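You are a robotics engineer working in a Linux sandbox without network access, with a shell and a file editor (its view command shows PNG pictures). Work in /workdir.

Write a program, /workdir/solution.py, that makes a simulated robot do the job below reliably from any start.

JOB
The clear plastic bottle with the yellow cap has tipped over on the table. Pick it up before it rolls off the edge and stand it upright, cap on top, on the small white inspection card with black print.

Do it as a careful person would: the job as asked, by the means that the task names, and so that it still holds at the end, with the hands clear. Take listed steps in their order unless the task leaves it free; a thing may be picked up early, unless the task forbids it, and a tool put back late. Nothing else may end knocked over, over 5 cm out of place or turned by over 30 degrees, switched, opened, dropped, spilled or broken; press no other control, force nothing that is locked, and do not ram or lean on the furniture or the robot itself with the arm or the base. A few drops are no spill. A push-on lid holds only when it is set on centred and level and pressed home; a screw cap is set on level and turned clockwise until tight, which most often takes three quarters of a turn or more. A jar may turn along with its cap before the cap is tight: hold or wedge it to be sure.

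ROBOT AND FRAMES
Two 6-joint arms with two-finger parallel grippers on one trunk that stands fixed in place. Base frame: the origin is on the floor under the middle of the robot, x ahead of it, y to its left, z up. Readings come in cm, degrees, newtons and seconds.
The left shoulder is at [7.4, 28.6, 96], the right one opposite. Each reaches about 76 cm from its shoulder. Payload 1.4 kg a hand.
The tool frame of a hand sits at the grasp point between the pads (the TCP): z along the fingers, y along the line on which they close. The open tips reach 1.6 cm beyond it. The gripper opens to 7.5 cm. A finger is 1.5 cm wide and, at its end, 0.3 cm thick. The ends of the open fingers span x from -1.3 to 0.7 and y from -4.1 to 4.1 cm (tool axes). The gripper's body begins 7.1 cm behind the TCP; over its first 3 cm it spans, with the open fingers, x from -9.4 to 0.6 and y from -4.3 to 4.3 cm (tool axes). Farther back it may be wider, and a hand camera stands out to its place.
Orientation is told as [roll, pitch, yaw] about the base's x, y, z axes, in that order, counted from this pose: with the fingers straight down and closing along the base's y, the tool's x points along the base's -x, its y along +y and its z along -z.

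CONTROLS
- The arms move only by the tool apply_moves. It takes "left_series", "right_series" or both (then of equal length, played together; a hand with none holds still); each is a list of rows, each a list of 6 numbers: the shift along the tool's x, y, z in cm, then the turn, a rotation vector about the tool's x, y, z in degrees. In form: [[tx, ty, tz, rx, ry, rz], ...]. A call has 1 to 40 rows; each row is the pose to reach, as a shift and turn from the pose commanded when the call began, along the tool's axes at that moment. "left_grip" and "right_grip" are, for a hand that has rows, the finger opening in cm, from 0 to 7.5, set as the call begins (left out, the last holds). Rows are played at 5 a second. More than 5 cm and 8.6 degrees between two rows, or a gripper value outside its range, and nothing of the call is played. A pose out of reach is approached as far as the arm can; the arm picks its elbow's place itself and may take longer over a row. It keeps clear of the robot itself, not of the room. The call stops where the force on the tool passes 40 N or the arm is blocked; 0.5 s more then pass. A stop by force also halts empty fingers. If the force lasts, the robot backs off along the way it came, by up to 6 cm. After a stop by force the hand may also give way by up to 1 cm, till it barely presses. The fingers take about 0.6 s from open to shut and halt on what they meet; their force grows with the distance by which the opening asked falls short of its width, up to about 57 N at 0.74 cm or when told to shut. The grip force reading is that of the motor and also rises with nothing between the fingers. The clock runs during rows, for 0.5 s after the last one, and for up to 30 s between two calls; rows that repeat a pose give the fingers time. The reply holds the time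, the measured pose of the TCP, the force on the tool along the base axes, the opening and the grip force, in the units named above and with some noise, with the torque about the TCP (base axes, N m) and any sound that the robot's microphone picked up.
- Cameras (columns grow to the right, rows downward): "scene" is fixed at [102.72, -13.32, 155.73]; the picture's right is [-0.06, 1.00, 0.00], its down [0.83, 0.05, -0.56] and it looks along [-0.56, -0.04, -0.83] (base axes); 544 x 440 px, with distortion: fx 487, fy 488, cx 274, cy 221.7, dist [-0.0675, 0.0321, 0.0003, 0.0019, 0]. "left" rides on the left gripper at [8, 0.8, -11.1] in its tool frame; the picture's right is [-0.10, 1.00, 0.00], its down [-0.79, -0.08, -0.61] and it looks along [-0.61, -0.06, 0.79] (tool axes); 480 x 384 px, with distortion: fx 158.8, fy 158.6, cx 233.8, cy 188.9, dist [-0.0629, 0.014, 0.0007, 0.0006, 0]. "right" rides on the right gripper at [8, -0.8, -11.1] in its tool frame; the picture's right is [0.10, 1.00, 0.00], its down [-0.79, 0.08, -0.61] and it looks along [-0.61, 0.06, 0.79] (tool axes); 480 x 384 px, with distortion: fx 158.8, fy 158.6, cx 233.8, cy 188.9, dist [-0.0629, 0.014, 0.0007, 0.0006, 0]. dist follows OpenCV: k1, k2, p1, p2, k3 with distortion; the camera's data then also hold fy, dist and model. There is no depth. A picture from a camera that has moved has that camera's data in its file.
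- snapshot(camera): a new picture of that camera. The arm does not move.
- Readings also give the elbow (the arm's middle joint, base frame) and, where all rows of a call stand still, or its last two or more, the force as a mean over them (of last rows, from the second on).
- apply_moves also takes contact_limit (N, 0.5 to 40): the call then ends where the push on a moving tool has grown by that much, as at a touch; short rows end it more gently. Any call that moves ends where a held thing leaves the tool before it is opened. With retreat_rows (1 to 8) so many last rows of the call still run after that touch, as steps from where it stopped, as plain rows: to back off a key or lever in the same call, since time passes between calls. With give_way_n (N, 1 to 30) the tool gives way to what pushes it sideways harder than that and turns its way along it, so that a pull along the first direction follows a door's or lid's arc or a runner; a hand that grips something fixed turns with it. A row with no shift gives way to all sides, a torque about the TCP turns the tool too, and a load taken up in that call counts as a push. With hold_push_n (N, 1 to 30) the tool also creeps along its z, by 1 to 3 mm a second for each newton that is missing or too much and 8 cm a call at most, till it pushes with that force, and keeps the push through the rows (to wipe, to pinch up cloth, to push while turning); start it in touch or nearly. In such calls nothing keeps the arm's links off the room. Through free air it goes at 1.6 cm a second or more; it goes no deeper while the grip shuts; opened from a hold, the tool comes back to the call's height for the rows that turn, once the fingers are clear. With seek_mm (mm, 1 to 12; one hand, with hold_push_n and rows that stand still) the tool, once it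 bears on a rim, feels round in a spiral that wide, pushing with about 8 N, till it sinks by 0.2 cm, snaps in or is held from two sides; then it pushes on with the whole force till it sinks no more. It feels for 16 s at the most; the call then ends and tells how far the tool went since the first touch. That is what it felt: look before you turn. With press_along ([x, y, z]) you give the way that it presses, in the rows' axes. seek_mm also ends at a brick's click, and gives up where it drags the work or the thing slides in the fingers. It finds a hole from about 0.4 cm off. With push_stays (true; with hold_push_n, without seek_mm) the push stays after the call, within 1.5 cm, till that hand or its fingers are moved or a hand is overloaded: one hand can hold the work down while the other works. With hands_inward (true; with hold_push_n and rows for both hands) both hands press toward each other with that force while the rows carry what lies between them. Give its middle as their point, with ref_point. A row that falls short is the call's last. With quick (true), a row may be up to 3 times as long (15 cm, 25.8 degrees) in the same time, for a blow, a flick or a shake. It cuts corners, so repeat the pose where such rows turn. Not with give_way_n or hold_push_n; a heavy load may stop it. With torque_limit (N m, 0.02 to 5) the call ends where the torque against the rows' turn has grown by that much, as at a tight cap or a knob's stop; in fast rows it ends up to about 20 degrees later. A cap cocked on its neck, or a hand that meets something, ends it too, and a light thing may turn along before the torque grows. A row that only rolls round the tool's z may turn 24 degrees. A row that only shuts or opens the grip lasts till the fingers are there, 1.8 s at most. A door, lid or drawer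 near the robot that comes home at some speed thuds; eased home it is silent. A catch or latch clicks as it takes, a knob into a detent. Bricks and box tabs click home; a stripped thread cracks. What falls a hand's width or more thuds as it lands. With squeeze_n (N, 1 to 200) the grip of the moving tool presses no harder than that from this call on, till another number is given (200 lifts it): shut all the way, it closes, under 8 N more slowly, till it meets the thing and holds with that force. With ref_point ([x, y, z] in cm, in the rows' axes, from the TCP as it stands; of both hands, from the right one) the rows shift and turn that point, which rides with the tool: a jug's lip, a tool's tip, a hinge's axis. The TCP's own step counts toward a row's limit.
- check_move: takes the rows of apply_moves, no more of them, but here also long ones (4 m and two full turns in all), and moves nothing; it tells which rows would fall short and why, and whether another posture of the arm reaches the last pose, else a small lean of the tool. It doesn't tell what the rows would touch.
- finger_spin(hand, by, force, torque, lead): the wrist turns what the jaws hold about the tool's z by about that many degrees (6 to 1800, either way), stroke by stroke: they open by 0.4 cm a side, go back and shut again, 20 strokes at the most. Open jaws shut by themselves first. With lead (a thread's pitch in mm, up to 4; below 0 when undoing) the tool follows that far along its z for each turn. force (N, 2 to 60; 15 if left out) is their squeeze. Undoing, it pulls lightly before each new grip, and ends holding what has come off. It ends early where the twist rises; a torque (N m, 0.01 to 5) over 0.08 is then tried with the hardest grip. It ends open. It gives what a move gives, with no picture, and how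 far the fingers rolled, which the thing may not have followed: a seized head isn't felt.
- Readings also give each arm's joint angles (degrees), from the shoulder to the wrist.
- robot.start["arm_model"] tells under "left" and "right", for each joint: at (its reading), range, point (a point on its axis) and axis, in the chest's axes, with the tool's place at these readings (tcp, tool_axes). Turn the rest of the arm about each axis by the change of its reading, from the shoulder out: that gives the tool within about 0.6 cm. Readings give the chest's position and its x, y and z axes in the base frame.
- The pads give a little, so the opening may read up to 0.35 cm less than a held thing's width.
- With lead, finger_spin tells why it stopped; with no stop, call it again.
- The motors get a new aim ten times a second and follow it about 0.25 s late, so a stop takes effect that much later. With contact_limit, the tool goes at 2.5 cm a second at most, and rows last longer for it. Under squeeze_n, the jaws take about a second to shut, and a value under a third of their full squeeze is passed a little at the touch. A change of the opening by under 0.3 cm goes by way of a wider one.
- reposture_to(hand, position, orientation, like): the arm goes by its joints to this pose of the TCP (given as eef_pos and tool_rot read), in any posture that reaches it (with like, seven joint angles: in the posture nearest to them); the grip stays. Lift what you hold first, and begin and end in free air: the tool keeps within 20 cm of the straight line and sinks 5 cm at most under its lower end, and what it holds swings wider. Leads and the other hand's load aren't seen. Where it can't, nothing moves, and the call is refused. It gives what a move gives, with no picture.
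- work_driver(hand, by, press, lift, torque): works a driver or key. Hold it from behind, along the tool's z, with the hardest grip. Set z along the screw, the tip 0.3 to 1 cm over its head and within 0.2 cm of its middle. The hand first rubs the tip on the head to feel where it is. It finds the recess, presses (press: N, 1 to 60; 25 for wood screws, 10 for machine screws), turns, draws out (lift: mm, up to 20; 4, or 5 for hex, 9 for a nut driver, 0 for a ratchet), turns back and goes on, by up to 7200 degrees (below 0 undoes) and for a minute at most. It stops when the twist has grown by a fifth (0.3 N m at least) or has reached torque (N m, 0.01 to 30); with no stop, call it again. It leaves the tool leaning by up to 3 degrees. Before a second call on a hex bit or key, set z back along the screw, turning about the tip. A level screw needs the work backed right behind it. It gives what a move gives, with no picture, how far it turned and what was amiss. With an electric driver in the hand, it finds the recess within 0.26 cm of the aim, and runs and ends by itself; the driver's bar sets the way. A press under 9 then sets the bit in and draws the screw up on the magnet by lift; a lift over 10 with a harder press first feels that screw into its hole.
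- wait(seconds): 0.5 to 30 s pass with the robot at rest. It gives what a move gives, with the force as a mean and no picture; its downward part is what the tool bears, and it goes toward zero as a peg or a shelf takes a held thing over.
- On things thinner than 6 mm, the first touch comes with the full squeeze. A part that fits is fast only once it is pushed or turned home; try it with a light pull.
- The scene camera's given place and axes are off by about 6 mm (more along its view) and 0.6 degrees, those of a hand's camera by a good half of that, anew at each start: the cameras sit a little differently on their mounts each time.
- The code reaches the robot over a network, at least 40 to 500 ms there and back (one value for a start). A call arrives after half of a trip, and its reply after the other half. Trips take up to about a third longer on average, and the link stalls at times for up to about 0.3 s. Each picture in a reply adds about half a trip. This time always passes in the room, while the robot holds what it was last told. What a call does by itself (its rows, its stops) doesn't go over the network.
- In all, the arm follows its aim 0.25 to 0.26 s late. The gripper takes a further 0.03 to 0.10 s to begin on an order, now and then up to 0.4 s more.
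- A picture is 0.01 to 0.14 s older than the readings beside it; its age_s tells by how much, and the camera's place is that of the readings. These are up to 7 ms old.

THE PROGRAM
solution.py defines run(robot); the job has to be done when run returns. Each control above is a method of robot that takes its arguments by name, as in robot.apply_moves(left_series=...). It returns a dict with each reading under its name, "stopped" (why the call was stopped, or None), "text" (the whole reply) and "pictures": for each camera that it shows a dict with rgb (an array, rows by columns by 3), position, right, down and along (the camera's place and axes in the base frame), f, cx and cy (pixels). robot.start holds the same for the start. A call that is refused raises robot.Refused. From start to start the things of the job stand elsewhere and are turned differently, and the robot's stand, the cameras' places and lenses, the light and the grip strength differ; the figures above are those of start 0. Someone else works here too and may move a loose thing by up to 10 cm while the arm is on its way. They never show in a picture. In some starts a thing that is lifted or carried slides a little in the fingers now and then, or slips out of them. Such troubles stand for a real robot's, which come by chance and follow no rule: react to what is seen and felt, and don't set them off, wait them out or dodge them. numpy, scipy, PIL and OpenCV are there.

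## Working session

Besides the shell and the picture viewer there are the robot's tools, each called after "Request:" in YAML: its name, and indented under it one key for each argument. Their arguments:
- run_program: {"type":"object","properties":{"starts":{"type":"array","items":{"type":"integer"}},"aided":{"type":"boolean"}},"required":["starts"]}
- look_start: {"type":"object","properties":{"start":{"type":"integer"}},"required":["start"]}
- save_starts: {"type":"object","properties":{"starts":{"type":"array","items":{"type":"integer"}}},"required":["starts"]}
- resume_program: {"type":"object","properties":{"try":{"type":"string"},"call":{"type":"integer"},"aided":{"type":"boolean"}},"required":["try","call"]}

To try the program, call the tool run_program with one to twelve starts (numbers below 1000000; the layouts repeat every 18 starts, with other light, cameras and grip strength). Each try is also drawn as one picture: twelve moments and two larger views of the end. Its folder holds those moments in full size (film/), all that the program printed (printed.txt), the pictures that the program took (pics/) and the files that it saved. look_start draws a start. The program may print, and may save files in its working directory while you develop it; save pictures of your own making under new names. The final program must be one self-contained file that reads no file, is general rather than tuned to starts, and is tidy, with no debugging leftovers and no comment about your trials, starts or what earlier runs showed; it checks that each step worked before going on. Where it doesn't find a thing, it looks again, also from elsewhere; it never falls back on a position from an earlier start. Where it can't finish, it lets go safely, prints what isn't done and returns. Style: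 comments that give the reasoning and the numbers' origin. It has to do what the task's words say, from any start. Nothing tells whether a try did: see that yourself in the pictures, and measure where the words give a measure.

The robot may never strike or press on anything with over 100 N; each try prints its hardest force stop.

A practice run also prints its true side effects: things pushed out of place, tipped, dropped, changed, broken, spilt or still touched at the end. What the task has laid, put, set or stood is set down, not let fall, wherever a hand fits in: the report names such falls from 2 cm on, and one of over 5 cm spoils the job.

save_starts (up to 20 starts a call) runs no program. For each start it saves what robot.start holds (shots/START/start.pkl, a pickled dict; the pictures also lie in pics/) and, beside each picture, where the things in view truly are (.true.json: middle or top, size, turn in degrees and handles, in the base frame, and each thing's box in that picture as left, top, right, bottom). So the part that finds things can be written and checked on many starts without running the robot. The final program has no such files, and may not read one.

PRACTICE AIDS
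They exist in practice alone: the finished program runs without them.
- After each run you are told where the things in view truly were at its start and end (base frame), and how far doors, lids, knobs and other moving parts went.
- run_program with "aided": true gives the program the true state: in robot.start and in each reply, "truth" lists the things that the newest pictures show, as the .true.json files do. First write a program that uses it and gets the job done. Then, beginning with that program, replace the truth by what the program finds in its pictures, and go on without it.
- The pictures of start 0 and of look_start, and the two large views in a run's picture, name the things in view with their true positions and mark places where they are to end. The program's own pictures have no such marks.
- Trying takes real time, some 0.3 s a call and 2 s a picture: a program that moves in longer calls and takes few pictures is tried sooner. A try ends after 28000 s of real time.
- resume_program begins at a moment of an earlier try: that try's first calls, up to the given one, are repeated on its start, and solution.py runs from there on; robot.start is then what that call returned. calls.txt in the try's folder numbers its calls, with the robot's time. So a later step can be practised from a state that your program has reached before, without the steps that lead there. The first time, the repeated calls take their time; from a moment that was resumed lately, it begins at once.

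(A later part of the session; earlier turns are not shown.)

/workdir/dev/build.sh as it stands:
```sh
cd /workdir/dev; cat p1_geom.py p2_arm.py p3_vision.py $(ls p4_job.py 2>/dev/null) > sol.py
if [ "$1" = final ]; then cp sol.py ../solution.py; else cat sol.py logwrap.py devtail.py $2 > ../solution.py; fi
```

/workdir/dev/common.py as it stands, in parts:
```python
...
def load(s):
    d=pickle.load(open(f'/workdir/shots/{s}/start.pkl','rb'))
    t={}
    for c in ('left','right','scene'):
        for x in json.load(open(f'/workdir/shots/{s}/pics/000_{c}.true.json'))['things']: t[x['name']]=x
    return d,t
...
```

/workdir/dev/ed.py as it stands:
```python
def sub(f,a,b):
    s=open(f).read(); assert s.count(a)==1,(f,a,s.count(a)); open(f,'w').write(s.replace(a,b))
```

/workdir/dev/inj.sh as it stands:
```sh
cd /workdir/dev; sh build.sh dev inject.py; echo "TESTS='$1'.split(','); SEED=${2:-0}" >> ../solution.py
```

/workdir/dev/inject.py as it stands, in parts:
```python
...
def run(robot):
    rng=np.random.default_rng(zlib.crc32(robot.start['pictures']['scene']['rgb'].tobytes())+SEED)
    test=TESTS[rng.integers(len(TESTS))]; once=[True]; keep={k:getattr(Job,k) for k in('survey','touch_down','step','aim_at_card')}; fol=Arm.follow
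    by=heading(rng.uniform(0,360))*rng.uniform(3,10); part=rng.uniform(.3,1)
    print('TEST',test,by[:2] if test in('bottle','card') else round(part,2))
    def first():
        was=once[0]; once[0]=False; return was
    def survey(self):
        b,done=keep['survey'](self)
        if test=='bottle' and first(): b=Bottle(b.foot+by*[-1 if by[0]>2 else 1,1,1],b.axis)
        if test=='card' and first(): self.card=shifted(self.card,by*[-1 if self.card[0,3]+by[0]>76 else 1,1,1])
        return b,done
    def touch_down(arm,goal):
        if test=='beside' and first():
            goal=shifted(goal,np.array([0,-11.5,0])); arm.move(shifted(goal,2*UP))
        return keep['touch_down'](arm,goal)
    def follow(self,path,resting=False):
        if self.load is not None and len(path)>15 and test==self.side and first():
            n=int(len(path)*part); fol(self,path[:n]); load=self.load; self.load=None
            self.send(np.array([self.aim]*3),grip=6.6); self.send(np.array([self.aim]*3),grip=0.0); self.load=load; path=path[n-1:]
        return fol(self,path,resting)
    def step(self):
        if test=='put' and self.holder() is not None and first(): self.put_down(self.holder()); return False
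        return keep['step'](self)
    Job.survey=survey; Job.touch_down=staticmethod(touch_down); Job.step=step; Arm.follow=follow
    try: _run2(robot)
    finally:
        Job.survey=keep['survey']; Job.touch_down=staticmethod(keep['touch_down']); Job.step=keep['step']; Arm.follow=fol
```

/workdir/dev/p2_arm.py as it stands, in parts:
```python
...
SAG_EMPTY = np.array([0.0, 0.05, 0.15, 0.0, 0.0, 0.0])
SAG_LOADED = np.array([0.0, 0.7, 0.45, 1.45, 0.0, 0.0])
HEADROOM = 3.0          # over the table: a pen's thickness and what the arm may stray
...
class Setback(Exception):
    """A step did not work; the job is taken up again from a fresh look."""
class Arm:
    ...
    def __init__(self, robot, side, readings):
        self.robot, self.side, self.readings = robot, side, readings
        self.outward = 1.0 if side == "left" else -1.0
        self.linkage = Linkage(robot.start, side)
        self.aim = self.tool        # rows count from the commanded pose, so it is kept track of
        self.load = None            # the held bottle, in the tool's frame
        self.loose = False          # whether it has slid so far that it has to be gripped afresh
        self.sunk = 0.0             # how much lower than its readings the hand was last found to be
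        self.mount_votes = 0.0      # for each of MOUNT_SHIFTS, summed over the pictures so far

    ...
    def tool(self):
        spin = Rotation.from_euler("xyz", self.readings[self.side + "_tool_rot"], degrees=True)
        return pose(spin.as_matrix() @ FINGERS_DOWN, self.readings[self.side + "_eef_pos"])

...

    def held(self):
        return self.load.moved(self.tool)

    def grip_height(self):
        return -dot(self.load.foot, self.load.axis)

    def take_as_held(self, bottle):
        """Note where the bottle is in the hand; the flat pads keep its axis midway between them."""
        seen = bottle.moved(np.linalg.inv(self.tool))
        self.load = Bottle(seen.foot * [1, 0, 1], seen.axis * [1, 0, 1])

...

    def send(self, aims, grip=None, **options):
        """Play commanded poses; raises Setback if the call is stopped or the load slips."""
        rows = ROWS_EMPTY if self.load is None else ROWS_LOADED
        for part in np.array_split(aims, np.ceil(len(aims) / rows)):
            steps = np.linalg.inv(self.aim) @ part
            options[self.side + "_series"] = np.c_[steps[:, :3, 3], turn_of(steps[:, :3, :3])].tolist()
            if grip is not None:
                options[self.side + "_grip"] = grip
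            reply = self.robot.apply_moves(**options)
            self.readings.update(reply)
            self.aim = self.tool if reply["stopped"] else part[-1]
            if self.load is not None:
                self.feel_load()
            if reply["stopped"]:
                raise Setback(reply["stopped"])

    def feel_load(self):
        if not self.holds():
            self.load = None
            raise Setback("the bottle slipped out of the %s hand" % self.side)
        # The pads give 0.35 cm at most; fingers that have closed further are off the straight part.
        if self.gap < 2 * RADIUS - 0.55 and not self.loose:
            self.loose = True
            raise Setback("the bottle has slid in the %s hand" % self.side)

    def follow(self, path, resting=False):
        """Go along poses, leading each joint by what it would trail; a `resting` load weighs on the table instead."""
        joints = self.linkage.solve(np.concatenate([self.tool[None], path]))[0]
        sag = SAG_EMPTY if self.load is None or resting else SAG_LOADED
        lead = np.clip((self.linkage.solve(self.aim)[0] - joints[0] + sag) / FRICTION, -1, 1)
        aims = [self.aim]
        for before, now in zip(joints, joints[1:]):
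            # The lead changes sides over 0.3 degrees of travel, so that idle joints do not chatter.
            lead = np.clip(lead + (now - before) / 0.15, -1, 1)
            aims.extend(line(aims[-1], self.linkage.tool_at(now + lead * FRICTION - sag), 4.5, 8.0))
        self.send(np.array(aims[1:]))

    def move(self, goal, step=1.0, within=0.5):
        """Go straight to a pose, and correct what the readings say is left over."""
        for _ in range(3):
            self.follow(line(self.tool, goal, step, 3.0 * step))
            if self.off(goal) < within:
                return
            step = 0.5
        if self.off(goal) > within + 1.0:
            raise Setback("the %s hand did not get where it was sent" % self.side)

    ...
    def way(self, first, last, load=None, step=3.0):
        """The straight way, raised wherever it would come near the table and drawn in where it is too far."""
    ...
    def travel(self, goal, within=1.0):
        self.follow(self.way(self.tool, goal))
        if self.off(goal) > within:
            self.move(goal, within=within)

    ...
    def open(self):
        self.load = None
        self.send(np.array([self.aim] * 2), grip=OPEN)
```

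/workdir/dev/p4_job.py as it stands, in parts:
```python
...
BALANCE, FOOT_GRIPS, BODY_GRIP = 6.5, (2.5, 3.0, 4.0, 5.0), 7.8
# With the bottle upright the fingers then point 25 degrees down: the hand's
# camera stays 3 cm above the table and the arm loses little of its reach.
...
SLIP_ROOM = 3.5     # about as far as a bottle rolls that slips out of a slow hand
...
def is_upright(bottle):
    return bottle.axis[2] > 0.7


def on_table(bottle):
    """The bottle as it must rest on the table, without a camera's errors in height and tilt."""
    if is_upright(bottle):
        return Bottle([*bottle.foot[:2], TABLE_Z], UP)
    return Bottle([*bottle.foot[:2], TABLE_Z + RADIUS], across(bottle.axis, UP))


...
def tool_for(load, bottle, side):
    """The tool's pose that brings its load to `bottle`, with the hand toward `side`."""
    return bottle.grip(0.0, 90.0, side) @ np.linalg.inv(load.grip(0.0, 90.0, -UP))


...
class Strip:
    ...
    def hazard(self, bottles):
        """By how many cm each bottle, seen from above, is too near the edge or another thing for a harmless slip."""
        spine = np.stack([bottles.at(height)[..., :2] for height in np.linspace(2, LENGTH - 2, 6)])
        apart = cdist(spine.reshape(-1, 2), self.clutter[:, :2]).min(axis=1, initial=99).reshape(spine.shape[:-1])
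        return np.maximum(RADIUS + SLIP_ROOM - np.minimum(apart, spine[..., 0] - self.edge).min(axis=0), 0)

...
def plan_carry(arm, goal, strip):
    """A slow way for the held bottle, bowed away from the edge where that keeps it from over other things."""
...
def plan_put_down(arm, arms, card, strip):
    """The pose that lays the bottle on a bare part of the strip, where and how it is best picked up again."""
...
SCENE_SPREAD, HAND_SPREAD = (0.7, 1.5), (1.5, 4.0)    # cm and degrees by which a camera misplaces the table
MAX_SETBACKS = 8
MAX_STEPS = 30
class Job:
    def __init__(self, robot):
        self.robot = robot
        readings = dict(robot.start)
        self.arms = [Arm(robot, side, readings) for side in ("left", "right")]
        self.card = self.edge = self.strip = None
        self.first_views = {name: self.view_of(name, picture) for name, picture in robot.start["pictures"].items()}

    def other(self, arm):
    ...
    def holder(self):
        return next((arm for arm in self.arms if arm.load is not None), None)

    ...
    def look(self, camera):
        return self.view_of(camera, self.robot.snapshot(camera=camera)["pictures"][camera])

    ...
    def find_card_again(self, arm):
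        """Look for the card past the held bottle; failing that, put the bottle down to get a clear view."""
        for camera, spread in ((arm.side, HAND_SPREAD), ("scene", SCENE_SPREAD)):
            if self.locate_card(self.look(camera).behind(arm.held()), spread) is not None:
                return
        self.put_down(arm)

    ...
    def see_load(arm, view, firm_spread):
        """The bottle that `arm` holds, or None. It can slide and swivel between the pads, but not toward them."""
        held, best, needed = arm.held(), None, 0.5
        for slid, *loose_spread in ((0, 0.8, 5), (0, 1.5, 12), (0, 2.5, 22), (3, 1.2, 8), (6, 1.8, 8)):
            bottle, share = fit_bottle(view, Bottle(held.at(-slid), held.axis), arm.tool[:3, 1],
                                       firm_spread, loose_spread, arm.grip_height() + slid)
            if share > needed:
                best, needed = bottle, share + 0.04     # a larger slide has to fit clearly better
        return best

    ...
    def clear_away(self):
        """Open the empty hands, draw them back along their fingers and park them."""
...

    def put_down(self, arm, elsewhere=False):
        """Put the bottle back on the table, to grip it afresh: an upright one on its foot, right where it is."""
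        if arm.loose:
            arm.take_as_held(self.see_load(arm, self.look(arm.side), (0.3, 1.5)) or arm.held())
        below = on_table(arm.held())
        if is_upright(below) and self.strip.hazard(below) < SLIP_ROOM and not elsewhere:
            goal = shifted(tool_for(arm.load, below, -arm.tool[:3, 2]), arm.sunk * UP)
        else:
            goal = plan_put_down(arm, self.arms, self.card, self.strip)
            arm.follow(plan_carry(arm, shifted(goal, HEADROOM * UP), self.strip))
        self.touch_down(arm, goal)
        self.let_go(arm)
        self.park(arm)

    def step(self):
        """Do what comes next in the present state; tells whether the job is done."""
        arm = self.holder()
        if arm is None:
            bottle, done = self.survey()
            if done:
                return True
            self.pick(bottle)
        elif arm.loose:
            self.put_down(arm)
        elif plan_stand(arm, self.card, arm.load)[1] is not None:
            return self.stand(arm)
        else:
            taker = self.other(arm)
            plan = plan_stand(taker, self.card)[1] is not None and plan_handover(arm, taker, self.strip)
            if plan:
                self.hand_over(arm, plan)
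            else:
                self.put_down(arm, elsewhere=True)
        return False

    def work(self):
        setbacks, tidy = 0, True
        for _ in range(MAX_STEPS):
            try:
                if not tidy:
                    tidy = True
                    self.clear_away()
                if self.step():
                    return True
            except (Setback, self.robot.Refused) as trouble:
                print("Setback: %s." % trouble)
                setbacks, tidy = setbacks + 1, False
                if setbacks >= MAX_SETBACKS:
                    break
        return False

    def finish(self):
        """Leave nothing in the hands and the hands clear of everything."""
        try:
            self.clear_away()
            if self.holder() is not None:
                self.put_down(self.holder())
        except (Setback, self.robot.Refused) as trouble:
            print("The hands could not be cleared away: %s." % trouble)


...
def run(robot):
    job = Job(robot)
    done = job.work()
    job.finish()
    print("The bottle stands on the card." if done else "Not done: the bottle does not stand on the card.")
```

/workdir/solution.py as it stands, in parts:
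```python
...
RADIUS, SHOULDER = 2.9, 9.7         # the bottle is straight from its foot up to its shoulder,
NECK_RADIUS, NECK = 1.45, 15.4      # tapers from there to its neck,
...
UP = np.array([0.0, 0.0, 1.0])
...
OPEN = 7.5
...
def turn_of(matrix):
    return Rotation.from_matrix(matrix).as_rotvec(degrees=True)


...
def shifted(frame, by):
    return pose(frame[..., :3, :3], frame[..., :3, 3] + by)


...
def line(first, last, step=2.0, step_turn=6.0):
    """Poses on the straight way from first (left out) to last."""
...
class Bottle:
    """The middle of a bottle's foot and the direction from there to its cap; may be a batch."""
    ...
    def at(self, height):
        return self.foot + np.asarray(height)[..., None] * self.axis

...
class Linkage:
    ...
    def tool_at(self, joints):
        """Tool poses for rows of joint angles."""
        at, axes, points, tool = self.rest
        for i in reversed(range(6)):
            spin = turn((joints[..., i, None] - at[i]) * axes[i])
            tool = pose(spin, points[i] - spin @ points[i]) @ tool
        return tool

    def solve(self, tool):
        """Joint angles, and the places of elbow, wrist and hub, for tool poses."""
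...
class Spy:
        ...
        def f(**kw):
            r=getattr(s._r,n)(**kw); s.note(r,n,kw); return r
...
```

View /workdir/pics/a.png

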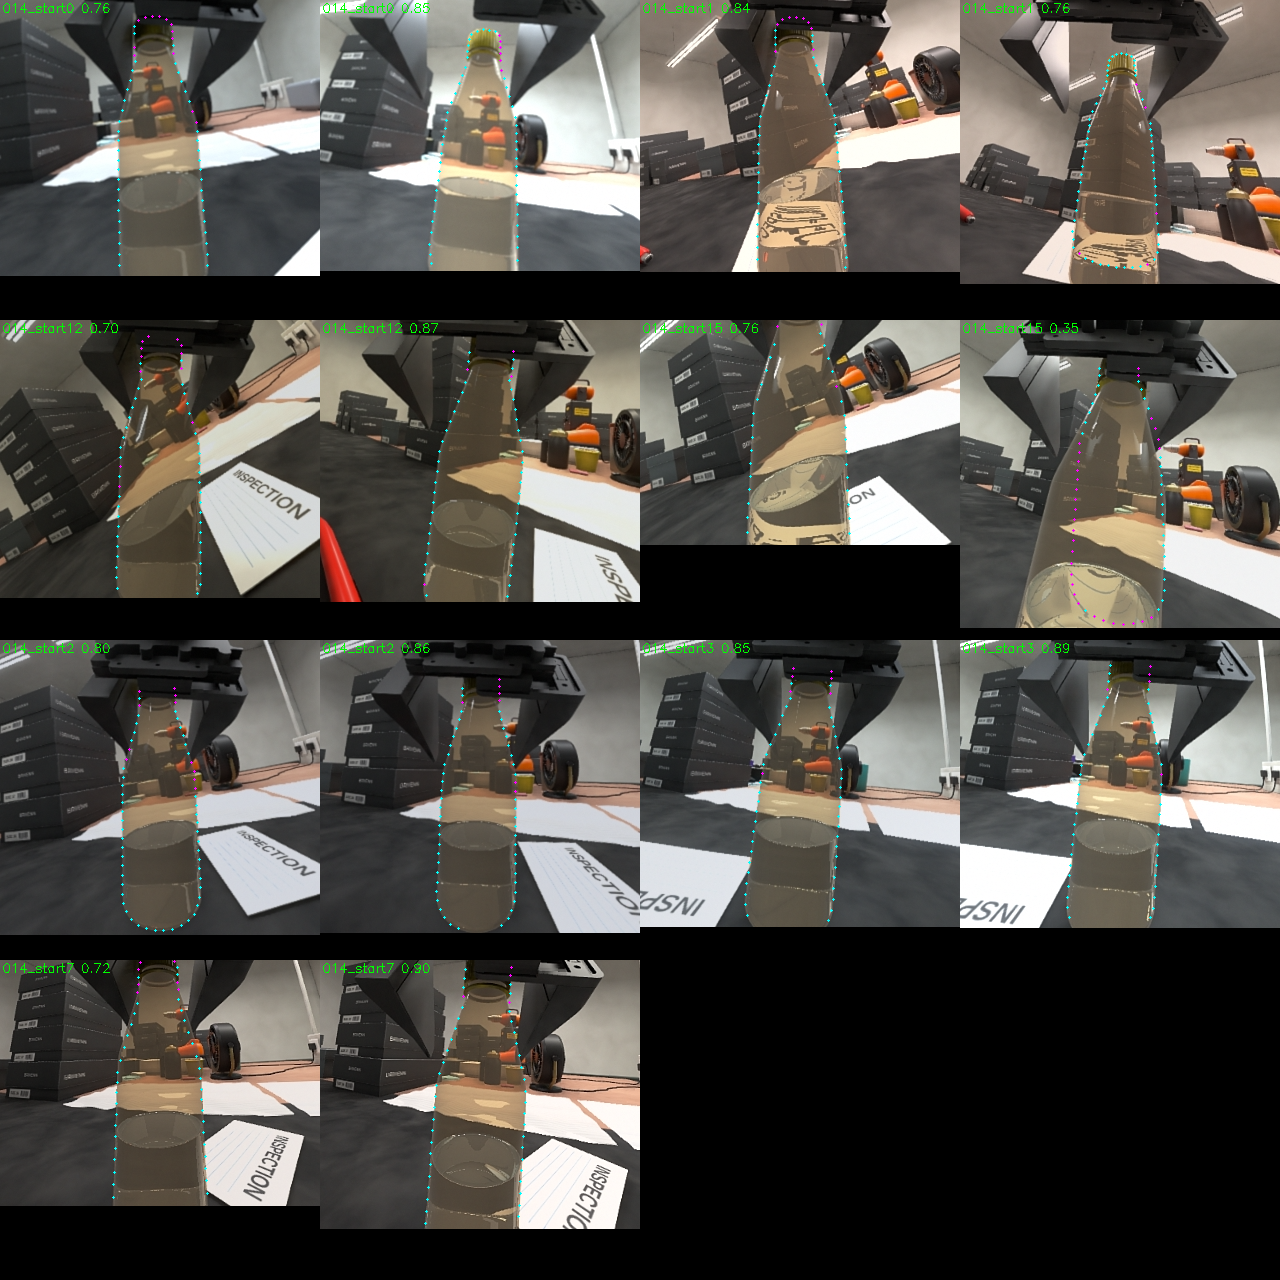

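```bash
cd /workdir/dev; python - <<'EOF'
from ed import sub
sub('p2_arm.py','''        self.loose = False          # whether it has slid so far that it has to be gripped afresh
''','')
sub('p2_arm.py','''        self.load = None            # the held''','''        self.adrift = False         # whether that track has been lost, and is only estimated
        self.load = None            # the held''')
sub('p2_arm.py','''        self.loose = False
''','')
sub('p2_arm.py','''    def held(self):
''','''    def on_taper(self):
        """The pads give 0.35 cm at most; closed further, they have left the bottle's straight part."""
        return self.gap < 2 * RADIUS - 0.55 and self.grip_height() > BALANCE

    def held(self):
''')
sub('p2_arm.py','''            self.aim = self.tool if reply["stopped"] else part[-1]
            if self.load is not None:
                self.feel_load()
            if reply["stopped"]:
                raise Setback(reply["stopped"])
''','''            self.aim, trouble = part[-1], reply["stopped"]
            if trouble:                             # a stop makes the measured pose the command
                self.aim, self.adrift = self.tool, False
            elif "out of reach" in reply["text"]:   # a row that falls short leaves the command somewhere near it
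                self.aim, self.adrift = self.linkage.tool_at(self.linkage.solve(self.tool)[0] - self.sag()), True
                trouble = "the %s arm fell short" % self.side
            if self.load is not None:
                self.feel_load()
            if trouble:
                raise Setback(trouble)
''')
sub('p2_arm.py','''        # The pads give 0.35 cm at most; fingers that have closed further are off the straight part.
        if self.gap < 2 * RADIUS - 0.55 and not self.loose:
            self.loose = True
            raise Setback("the bottle has slid in the %s hand" % self.side)

    def follow(self, path, resting=False):
''','''        # On the taper the gap tells the height; the pads touch it 0.7 cm below the grasp point.
        slid = 0.7 + np.interp((self.gap + 0.3) / 2, [NECK_RADIUS, RADIUS], [NECK, SHOULDER]) - self.grip_height()
        if self.on_taper() and slid > 1.5:
            self.load = Bottle(self.load.at(-slid), self.load.axis)
            raise Setback("the bottle has slid in the %s hand" % self.side)

    def sag(self):
        return SAG_EMPTY if self.load is None else SAG_LOADED

    def follow(self, path, resting=False, grip=None):
''')
sub('p2_arm.py','sag = SAG_EMPTY if self.load is None or resting else SAG_LOADED','sag = SAG_EMPTY if resting else self.sag()')
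sub('p2_arm.py','''        self.send(np.array(aims[1:]))
''','''        self.send(np.array(aims[1:]), grip)

    def fly(self, path):
        """Go through free air; where the hand comes to rest then shows a command that was lost track of."""
        self.follow(path)
        if self.adrift:
            self.aim = self.tool @ np.linalg.inv(path[-1]) @ self.aim
''')
sub('p2_arm.py','self.follow(line(self.tool, goal, step, 3.0 * step))','self.fly(line(self.tool, goal, step, 3.0 * step))')
sub('p2_arm.py','self.follow(self.way(self.tool, goal))','self.fly(self.way(self.tool, goal))')
sub('p2_arm.py','self.send(np.array([self.aim] * 2), grip=OPEN)','self.follow(np.array([self.tool] * 2), grip=OPEN)')
sub('p2_arm.py','def send(self, aims, grip=None, **options):','def send(self, aims, grip=None):')
sub('p2_arm.py','''            options[self.side + "_series"] = np.c_[steps[:, :3, 3], turn_of(steps[:, :3, :3])].tolist()
''','''            options = {self.side + "_series": np.c_[steps[:, :3, 3], turn_of(steps[:, :3, :3])].tolist()}
''')
sub('p4_job.py','''    def put_down(self, arm, elsewhere=False):
        """Put the bottle back on the table, to grip it afresh: an upright one on its foot, right where it is."""
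        if arm.loose:
            arm.take_as_held(self.see_load(arm, self.look(arm.side), (0.3, 1.5)) or arm.held())
        below = on_table(arm.held())
        if is_upright(below) and self.strip.hazard(below) < SLIP_ROOM and not elsewhere:
            goal = shifted(tool_for(arm.load, below, -arm.tool[:3, 2]), arm.sunk * UP)
        else:
            goal = plan_put_down(arm, self.arms, self.card, self.strip)
            arm.follow(plan_carry(arm, shifted(goal, HEADROOM * UP), self.strip))
''','''    def put_down(self, arm):
        """Put the bottle back on the table, to grip it afresh."""
        goal = plan_put_down(arm, self.arms, self.card, self.strip)
        arm.follow(plan_carry(arm, shifted(goal, HEADROOM * UP), self.strip))
''')
sub('p4_job.py','self.put_down(arm, elsewhere=True)','self.put_down(arm)')
sub('p4_job.py','elif arm.loose:','elif arm.grip_height() > HIGHEST_GRIP:')
sub('p4_job.py','''# With the bottle upright the fingers then''','''HIGHEST_GRIP = 13.5     # if it slides further, the hand's camera no longer sees the card under it
# With the bottle upright the fingers then''')
sub('p4_job.py','''        held, best, needed = arm.held(), None, 0.5
        for slid, *loose_spread in ((0, 0.8, 5), (0, 1.5, 12), (0, 2.5, 22), (3, 1.2, 8), (6, 1.8, 8)):
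''','''        if arm.on_taper():
            firm_spread = firm_spread[0] + 0.3, 9.0     # except that the taper can rock between them
        held, best, needed = arm.held(), None, 0.5
        for slid, *loose_spread in ((0, 0.8, 5), (0, 1.5, 12), (0, 2.5, 22), (2.5, 1.2, 8)):
''')
sub('p4_job.py','''    def work(self):
        setbacks, tidy = 0, True
        for _ in range(MAX_STEPS):
            try:
                if not tidy:
                    tidy = True
                    self.clear_away()
                if self.step():
                    return True
            except (Setback, self.robot.Refused) as trouble:
                print("Setback: %s." % trouble)
                setbacks, tidy = setbacks + 1, False
                if setbacks >= MAX_SETBACKS:
                    break
        return False

    def finish(self):
        """Leave nothing in the hands and the hands clear of everything."""
        try:
            self.clear_away()
            if self.holder() is not None:
                self.put_down(self.holder())
        except (Setback, self.robot.Refused) as trouble:
            print("The hands could not be cleared away: %s." % trouble)
''','''    def attempt(self, action, times=1):
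        """Run an action until it ends without a setback; gives its result, or None if it never did."""
        for _ in range(times):
            try:
                return action()
            except (Setback, self.robot.Refused) as trouble:
                print("Setback: %s." % trouble)
                self.setbacks += 1
        return None

    def work(self):
        for _ in range(MAX_STEPS):
            done = self.attempt(self.step)
            if done is None:
                self.attempt(self.clear_away, 3)
            if done or self.setbacks >= MAX_SETBACKS:
                break
        return done

    def finish(self):
        """Leave nothing in the hands and the hands clear of everything."""
        if self.holder() is not None:
            self.put_down(self.holder())
        self.clear_away()
''')
sub('p4_job.py','''        self.card = self.edge = self.strip = None
''','''        self.card = self.edge = self.strip = None
        self.setbacks = 0
''')
sub('p4_job.py','    job.finish()\n','    job.attempt(job.finish, 3)\n')
sub('p4_job.py','MAX_SETBACKS = 8','MAX_SETBACKS = 10')
sub('inject.py','''    def follow(self,path,resting=False):
        if self.load is not None and len(path)>15 and test==self.side and first():
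            n=int(len(path)*part); fol(self,path[:n]); load=self.load; self.load=None
            self.send(np.array([self.aim]*3),grip=6.6); self.send(np.array([self.aim]*3),grip=0.0); self.load=load; path=path[n-1:]
        return fol(self,path,resting)''','''    def follow(self,path,resting=False,grip=None):
        if self.load is not None and len(path)>15 and test==self.side and first():
            n=int(len(path)*part); fol(self,path[:n]); load=self.load; self.load=None
            self.send(np.array([self.aim]*3),grip=6.6); self.send(np.array([self.aim]*3),grip=0.0); self.load=load; path=path[n-1:]
        count[0]+=1
        if test=='adrift' and count[0]>=at and first():
            fol(self,path[:len(path)//2+1],resting,grip); print('adrift at',[f.name for f in traceback.extract_stack()][-5:-1])
            self.aim,self.adrift=self.linkage.tool_at(self.linkage.solve(self.tool)[0]-self.sag()),True; raise Setback('test')
        return fol(self,path,resting,grip)''')
sub('inject.py',"    print('TEST'","    count=[0]; at=rng.integers(1,16)\n    print('TEST'")
EOF
sh inj.sh right,right,right,adrift,beside 2; python -c "import ast;ast.parse(open('../solution.py').read())"
```

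```text
(no output)
```

Request:
run_program:
  starts: [1,3,4,9,11,12,13,14,15,16,17,20]
  aided: true

```text
start 1: the program ran to its end; ended at 78 s after 43 calls; force stops 0; side effects: none; picture: runs/015_start1/film.png
truly, at the start (base frame, cm): cleaner bottle middle [72.8, 19.4, 78.8], turned -90.0 degrees; inspection card middle [67.4, 1.0, 76.1], turned -148.0 degrees; pen middle [61.5, 20.2, 76.4], turned -90.0 degrees
truly, at the end (base frame, cm): cleaner bottle middle [67.7, 1.3, 85.0], turned -128.0 degrees; inspection card middle [67.4, 1.0, 76.1], turned -148.0 degrees; pen middle [61.5, 20.2, 76.4], turned -90.0 degrees; bottle cap middle [67.7, 1.3, 93.2], turned -128.0 degrees
TEST adrift 0.94
adrift at ['attempt', 'step', 'step', 'pick']
Setback: test.
The bottle stands on the card.

start 3: the program ran to its end; ended at 139 s after 86 calls; force stops 0; side effects: check card was pushed out of place; picture: runs/015_start3/film.png
truly, at the start (base frame, cm): cleaner bottle middle [67.8, 18.5, 78.8], turned -90.0 degrees; inspection card middle [58.3, -15.7, 76.1], turned 118.0 degrees; pen middle [56.5, 19.3, 76.4], turned -90.0 degrees
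truly, at the end (base frame, cm): cleaner bottle middle [56.5, -11.0, 85.0], turned -132.0 degrees; inspection card middle [56.2, -11.0, 76.1], turned 124.0 degrees; bottle cap middle [56.5, -11.0, 93.2], turned -132.0 degrees; pen middle [56.5, 19.3, 76.4], turned -90.0 degrees
TEST right 0.4
Setback: the bottle is not to be seen in the right hand.
Setback: the bottle is not to be seen in the right hand.
Setback: the bottle is not to be seen in the right hand.
Setback: the bottle is not to be seen in the right hand.
Setback: the bottle is not to be seen in the right hand.
Setback: the right hand did not get where it was sent.
Setback: the card is no longer where it was seen.
Setback: the card is no longer where it was seen.
The bottle stands on the card.

start 4: the program ran to its end; ended at 76 s after 42 calls; force stops 0; side effects: none; picture: runs/015_start4/film.png
truly, at the start (base frame, cm): cleaner bottle middle [72.8, 0.9, 78.8], turned -90.0 degrees; inspection card middle [71.7, -10.3, 76.1], turned 20.0 degrees; pen middle [61.5, 1.6, 76.4], turned -90.0 degrees
truly, at the end (base frame, cm): cleaner bottle middle [71.8, -10.3, 85.0], turned -127.0 degrees; inspection card middle [71.5, -10.3, 76.1], turned 20.0 degrees; bottle cap middle [71.8, -10.3, 93.2], turned -127.0 degrees
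TEST adrift 0.87
adrift at ['step', 'step', 'hand_over', 'open']
Setback: test.
The bottle stands on the card.

start 9: the program ran to its end; ended at 139 s after 91 calls; force stops 0; side effects: none; picture: runs/015_start9/film.png
truly, at the start (base frame, cm): cleaner bottle middle [77.8, 21.9, 78.8], turned -90.0 degrees; inspection card middle [73.7, -14.0, 76.1], turned -161.0 degrees
truly, at the end (base frame, cm): cleaner bottle middle [73.6, -13.9, 85.0], turned -110.0 degrees; inspection card middle [73.8, -14.0, 76.1], turned -161.0 degrees; pen middle [66.5, 22.6, 76.4], turned -90.0 degrees; bottle cap middle [73.6, -13.9, 93.2], turned -110.0 degrees
TEST beside 0.74
Setback: the bottle slipped out of the left hand.
Setback: the bottle slipped out of the left hand.
The bottle stands on the card.

start 11: the program ran to its end; ended at 99 s after 68 calls; force stops 0; side effects: none; picture: runs/015_start11/film.png
truly, at the start (base frame, cm): cleaner bottle middle [72.8, 26.7, 78.8], turned -89.0 degrees; inspection card middle [74.5, -5.3, 76.1], turned -12.0 degrees; pen middle [61.5, 27.4, 76.4], turned -90.0 degrees
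truly, at the end (base frame, cm): cleaner bottle middle [74.6, -5.3, 85.0], turned -130.0 degrees; inspection card middle [74.4, -5.3, 76.1], turned -12.0 degrees; pen middle [61.5, 27.4, 76.4], turned -90.0 degrees
TEST beside 0.77
The bottle stands on the card.

start 12: the program ran to its end; ended at 178 s after 116 calls; force stops 0; side effects: none; picture: runs/015_start12/film.png
truly, at the start (base frame, cm): cleaner bottle middle [72.7, -0.9, 78.9], turned -89.0 degrees; inspection card middle [72.9, -14.1, 76.1], turned -164.0 degrees; pen middle [61.5, -0.1, 76.4], turned -90.0 degrees
truly, at the end (base frame, cm): cleaner bottle middle [72.6, -10.6, 85.0], turned -120.0 degrees; inspection card middle [72.3, -10.7, 76.1], turned -170.0 degrees; bottle cap middle [72.6, -10.6, 93.2], turned -120.0 degrees
TEST right 0.93
Setback: the bottle has slid in the right hand.
Setback: the card is no longer where it was seen.
Setback: the card is no longer where it was seen.
Setback: the card is no longer where it was seen.
Setback: the card is no longer where it was seen.
Setback: the card is no longer where it was seen.
Setback: the card is no longer where it was seen.
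Setback: the card is no longer where it was seen.
Setback: the card is no longer where it was seen.
Setback: the card is no longer where it was seen.
Not done: the bottle does not stand on the card.

start 13: the program ran to its end; ended at 239 s after 152 calls; force stops 0; side effects: none; picture: runs/015_start13/film.png
truly, at the start (base frame, cm): cleaner bottle middle [72.8, 0.9, 78.8], turned -90.0 degrees; inspection card middle [74.8, -23.4, 76.1], turned -178.0 degrees; pen middle [61.5, 1.6, 76.4], turned -90.0 degrees
truly, at the end (base frame, cm): cleaner bottle middle [75.5, -23.1, 85.0], turned 171.0 degrees; inspection card middle [74.6, -23.4, 76.1], turned -178.0 degrees; bottle cap middle [75.5, -23.1, 93.2], turned 171.0 degrees
TEST right 0.72
Setback: the bottle has slid in the right hand.
Setback: the table was not felt under the bottle.
Setback: the table was not felt under the bottle.
Setback: the table was not felt under the bottle.
Setback: the table was not felt under the bottle.
Setback: the table was not felt under the bottle.
Setback: the table was not felt under the bottle.
Setback: the table was not felt under the bottle.
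The bottle stands on the card.

start 14: the program ran to its end; ended at 72 s after 45 calls; force stops 0; side effects: none; picture: runs/015_start14/film.png
truly, at the start (base frame, cm): cleaner bottle middle [72.7, 11.9, 78.8], turned -90.0 degrees; inspection card middle [70.1, -11.4, 76.1], turned 32.0 degrees; pen middle [61.5, 12.7, 76.4], turned -90.0 degrees
truly, at the end (base frame, cm): cleaner bottle middle [69.6, -11.8, 85.0], turned -150.0 degrees; inspection card middle [69.9, -11.5, 76.1], turned 32.0 degrees; bottle cap middle [69.6, -11.8, 93.2], turned -150.0 degrees; pen middle [61.5, 12.7, 76.4], turned -90.0 degrees
TEST adrift 0.49
adrift at ['step', 'hand_over', 'move', 'fly']
Setback: test.
The bottle stands on the card.

start 15: the program ran to its end; ended at 167 s after 118 calls; force stops 0; side effects: none; picture: runs/015_start15/film.png
truly, at the start (base frame, cm): cleaner bottle middle [72.8, 3.3, 78.8], turned -89.0 degrees; inspection card middle [69.6, -14.5, 76.1], turned -70.0 degrees; pen middle [61.5, 4.0, 76.4], turned -90.0 degrees
truly, at the end (base frame, cm): cleaner bottle middle [65.9, -24.2, 78.9], turned 158.0 degrees; inspection card middle [69.6, -14.5, 76.1], turned -70.0 degrees; bottle cap middle [62.1, -31.5, 78.7], turned 158.0 degrees
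TEST right 0.99
Setback: the bottle has slid in the right hand.
Setback: the card is no longer where it was seen.
Setback: the card is no longer where it was seen.
Setback: the card is no longer where it was seen.
Setback: the card is no longer where it was seen.
Setback: the card is no longer where it was seen.
Setback: the card is no longer where it was seen.
Setback: the card is no longer where it was seen.
Setback: the card is no longer where it was seen.
Setback: the card is no longer where it was seen.
Not done: the bottle does not stand on the card.

start 16: the program ran to its end; ended at 218 s after 130 calls; force stops 0; side effects: none; picture: runs/015_start16/film.png
truly, at the start (base frame, cm): cleaner bottle middle [67.8, 24.5, 78.8], turned -90.0 degrees; inspection card middle [58.8, 6.9, 76.1], turned -26.0 degrees; pen middle [56.5, 25.3, 76.4], turned -90.0 degrees
truly, at the end (base frame, cm): cleaner bottle middle [58.8, 7.2, 85.0], turned -164.0 degrees; inspection card middle [58.5, 6.7, 76.1], turned -26.0 degrees; pen middle [56.5, 25.3, 76.4], turned -90.0 degrees; bottle cap middle [58.8, 7.2, 93.2], turned -164.0 degrees
TEST right 0.74
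Setback: the bottle has slid in the right hand.
Setback: the card is no longer where it was seen.
Setback: the card is no longer where it was seen.
Setback: the card is no longer where it was seen.
Setback: the card is no longer where it was seen.
Setback: the card is no longer where it was seen.
Setback: the card is no longer where it was seen.
Setback: the card is no longer where it was seen.
Setback: the card is no longer where it was seen.
The bottle stands on the card.

start 17: the program ran to its end; ended at 105 s after 68 calls; force stops 0; side effects: none; picture: runs/015_start17/film.png
truly, at the start (base frame, cm): cleaner bottle middle [72.8, 14.8, 78.8], turned -89.0 degrees; inspection card middle [71.2, -6.1, 76.1], turned 157.0 degrees; pen middle [61.5, 15.5, 76.4], turned -90.0 degrees
truly, at the end (base frame, cm): cleaner bottle middle [71.4, -6.1, 85.0], turned -130.0 degrees; inspection card middle [71.1, -6.1, 76.1], turned 157.0 degrees; pen middle [61.5, 15.5, 76.4], turned -90.0 degrees; bottle cap middle [71.4, -6.1, 93.2], turned -130.0 degrees
TEST beside 0.65
The bottle stands on the card.

start 20: the program ran to its end; ended at 166 s after 112 calls; force stops 0; side effects: none; picture: runs/015_start20/film.png
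truly, at the start (base frame, cm): cleaner bottle middle [72.8, -1.4, 78.8], turned -90.0 degrees; inspection card middle [73.9, -17.5, 76.1], turned -165.0 degrees; pen middle [61.5, -0.7, 76.4], turned -90.0 degrees
truly, at the end (base frame, cm): cleaner bottle middle [74.5, -17.8, 85.0], turned -150.0 degrees; inspection card middle [73.8, -17.5, 76.1], turned -165.0 degrees; bottle cap middle [74.5, -17.8, 93.2], turned -150.0 degrees
TEST right 0.55
Setback: the bottle has slid in the right hand.
Setback: the card is no longer where it was seen.
Setback: the card is no longer where it was seen.
Setback: the card is no longer where it was seen.
Setback: the card is no longer where it was seen.
Setback: the card is no longer where it was seen.
Setback: the card is no longer where it was seen.
Setback: the card is no longer where it was seen.
Setback: the card is no longer where it was seen.
Setback: the card is no longer where it was seen.
Not done: the bottle does not stand on the card.
```

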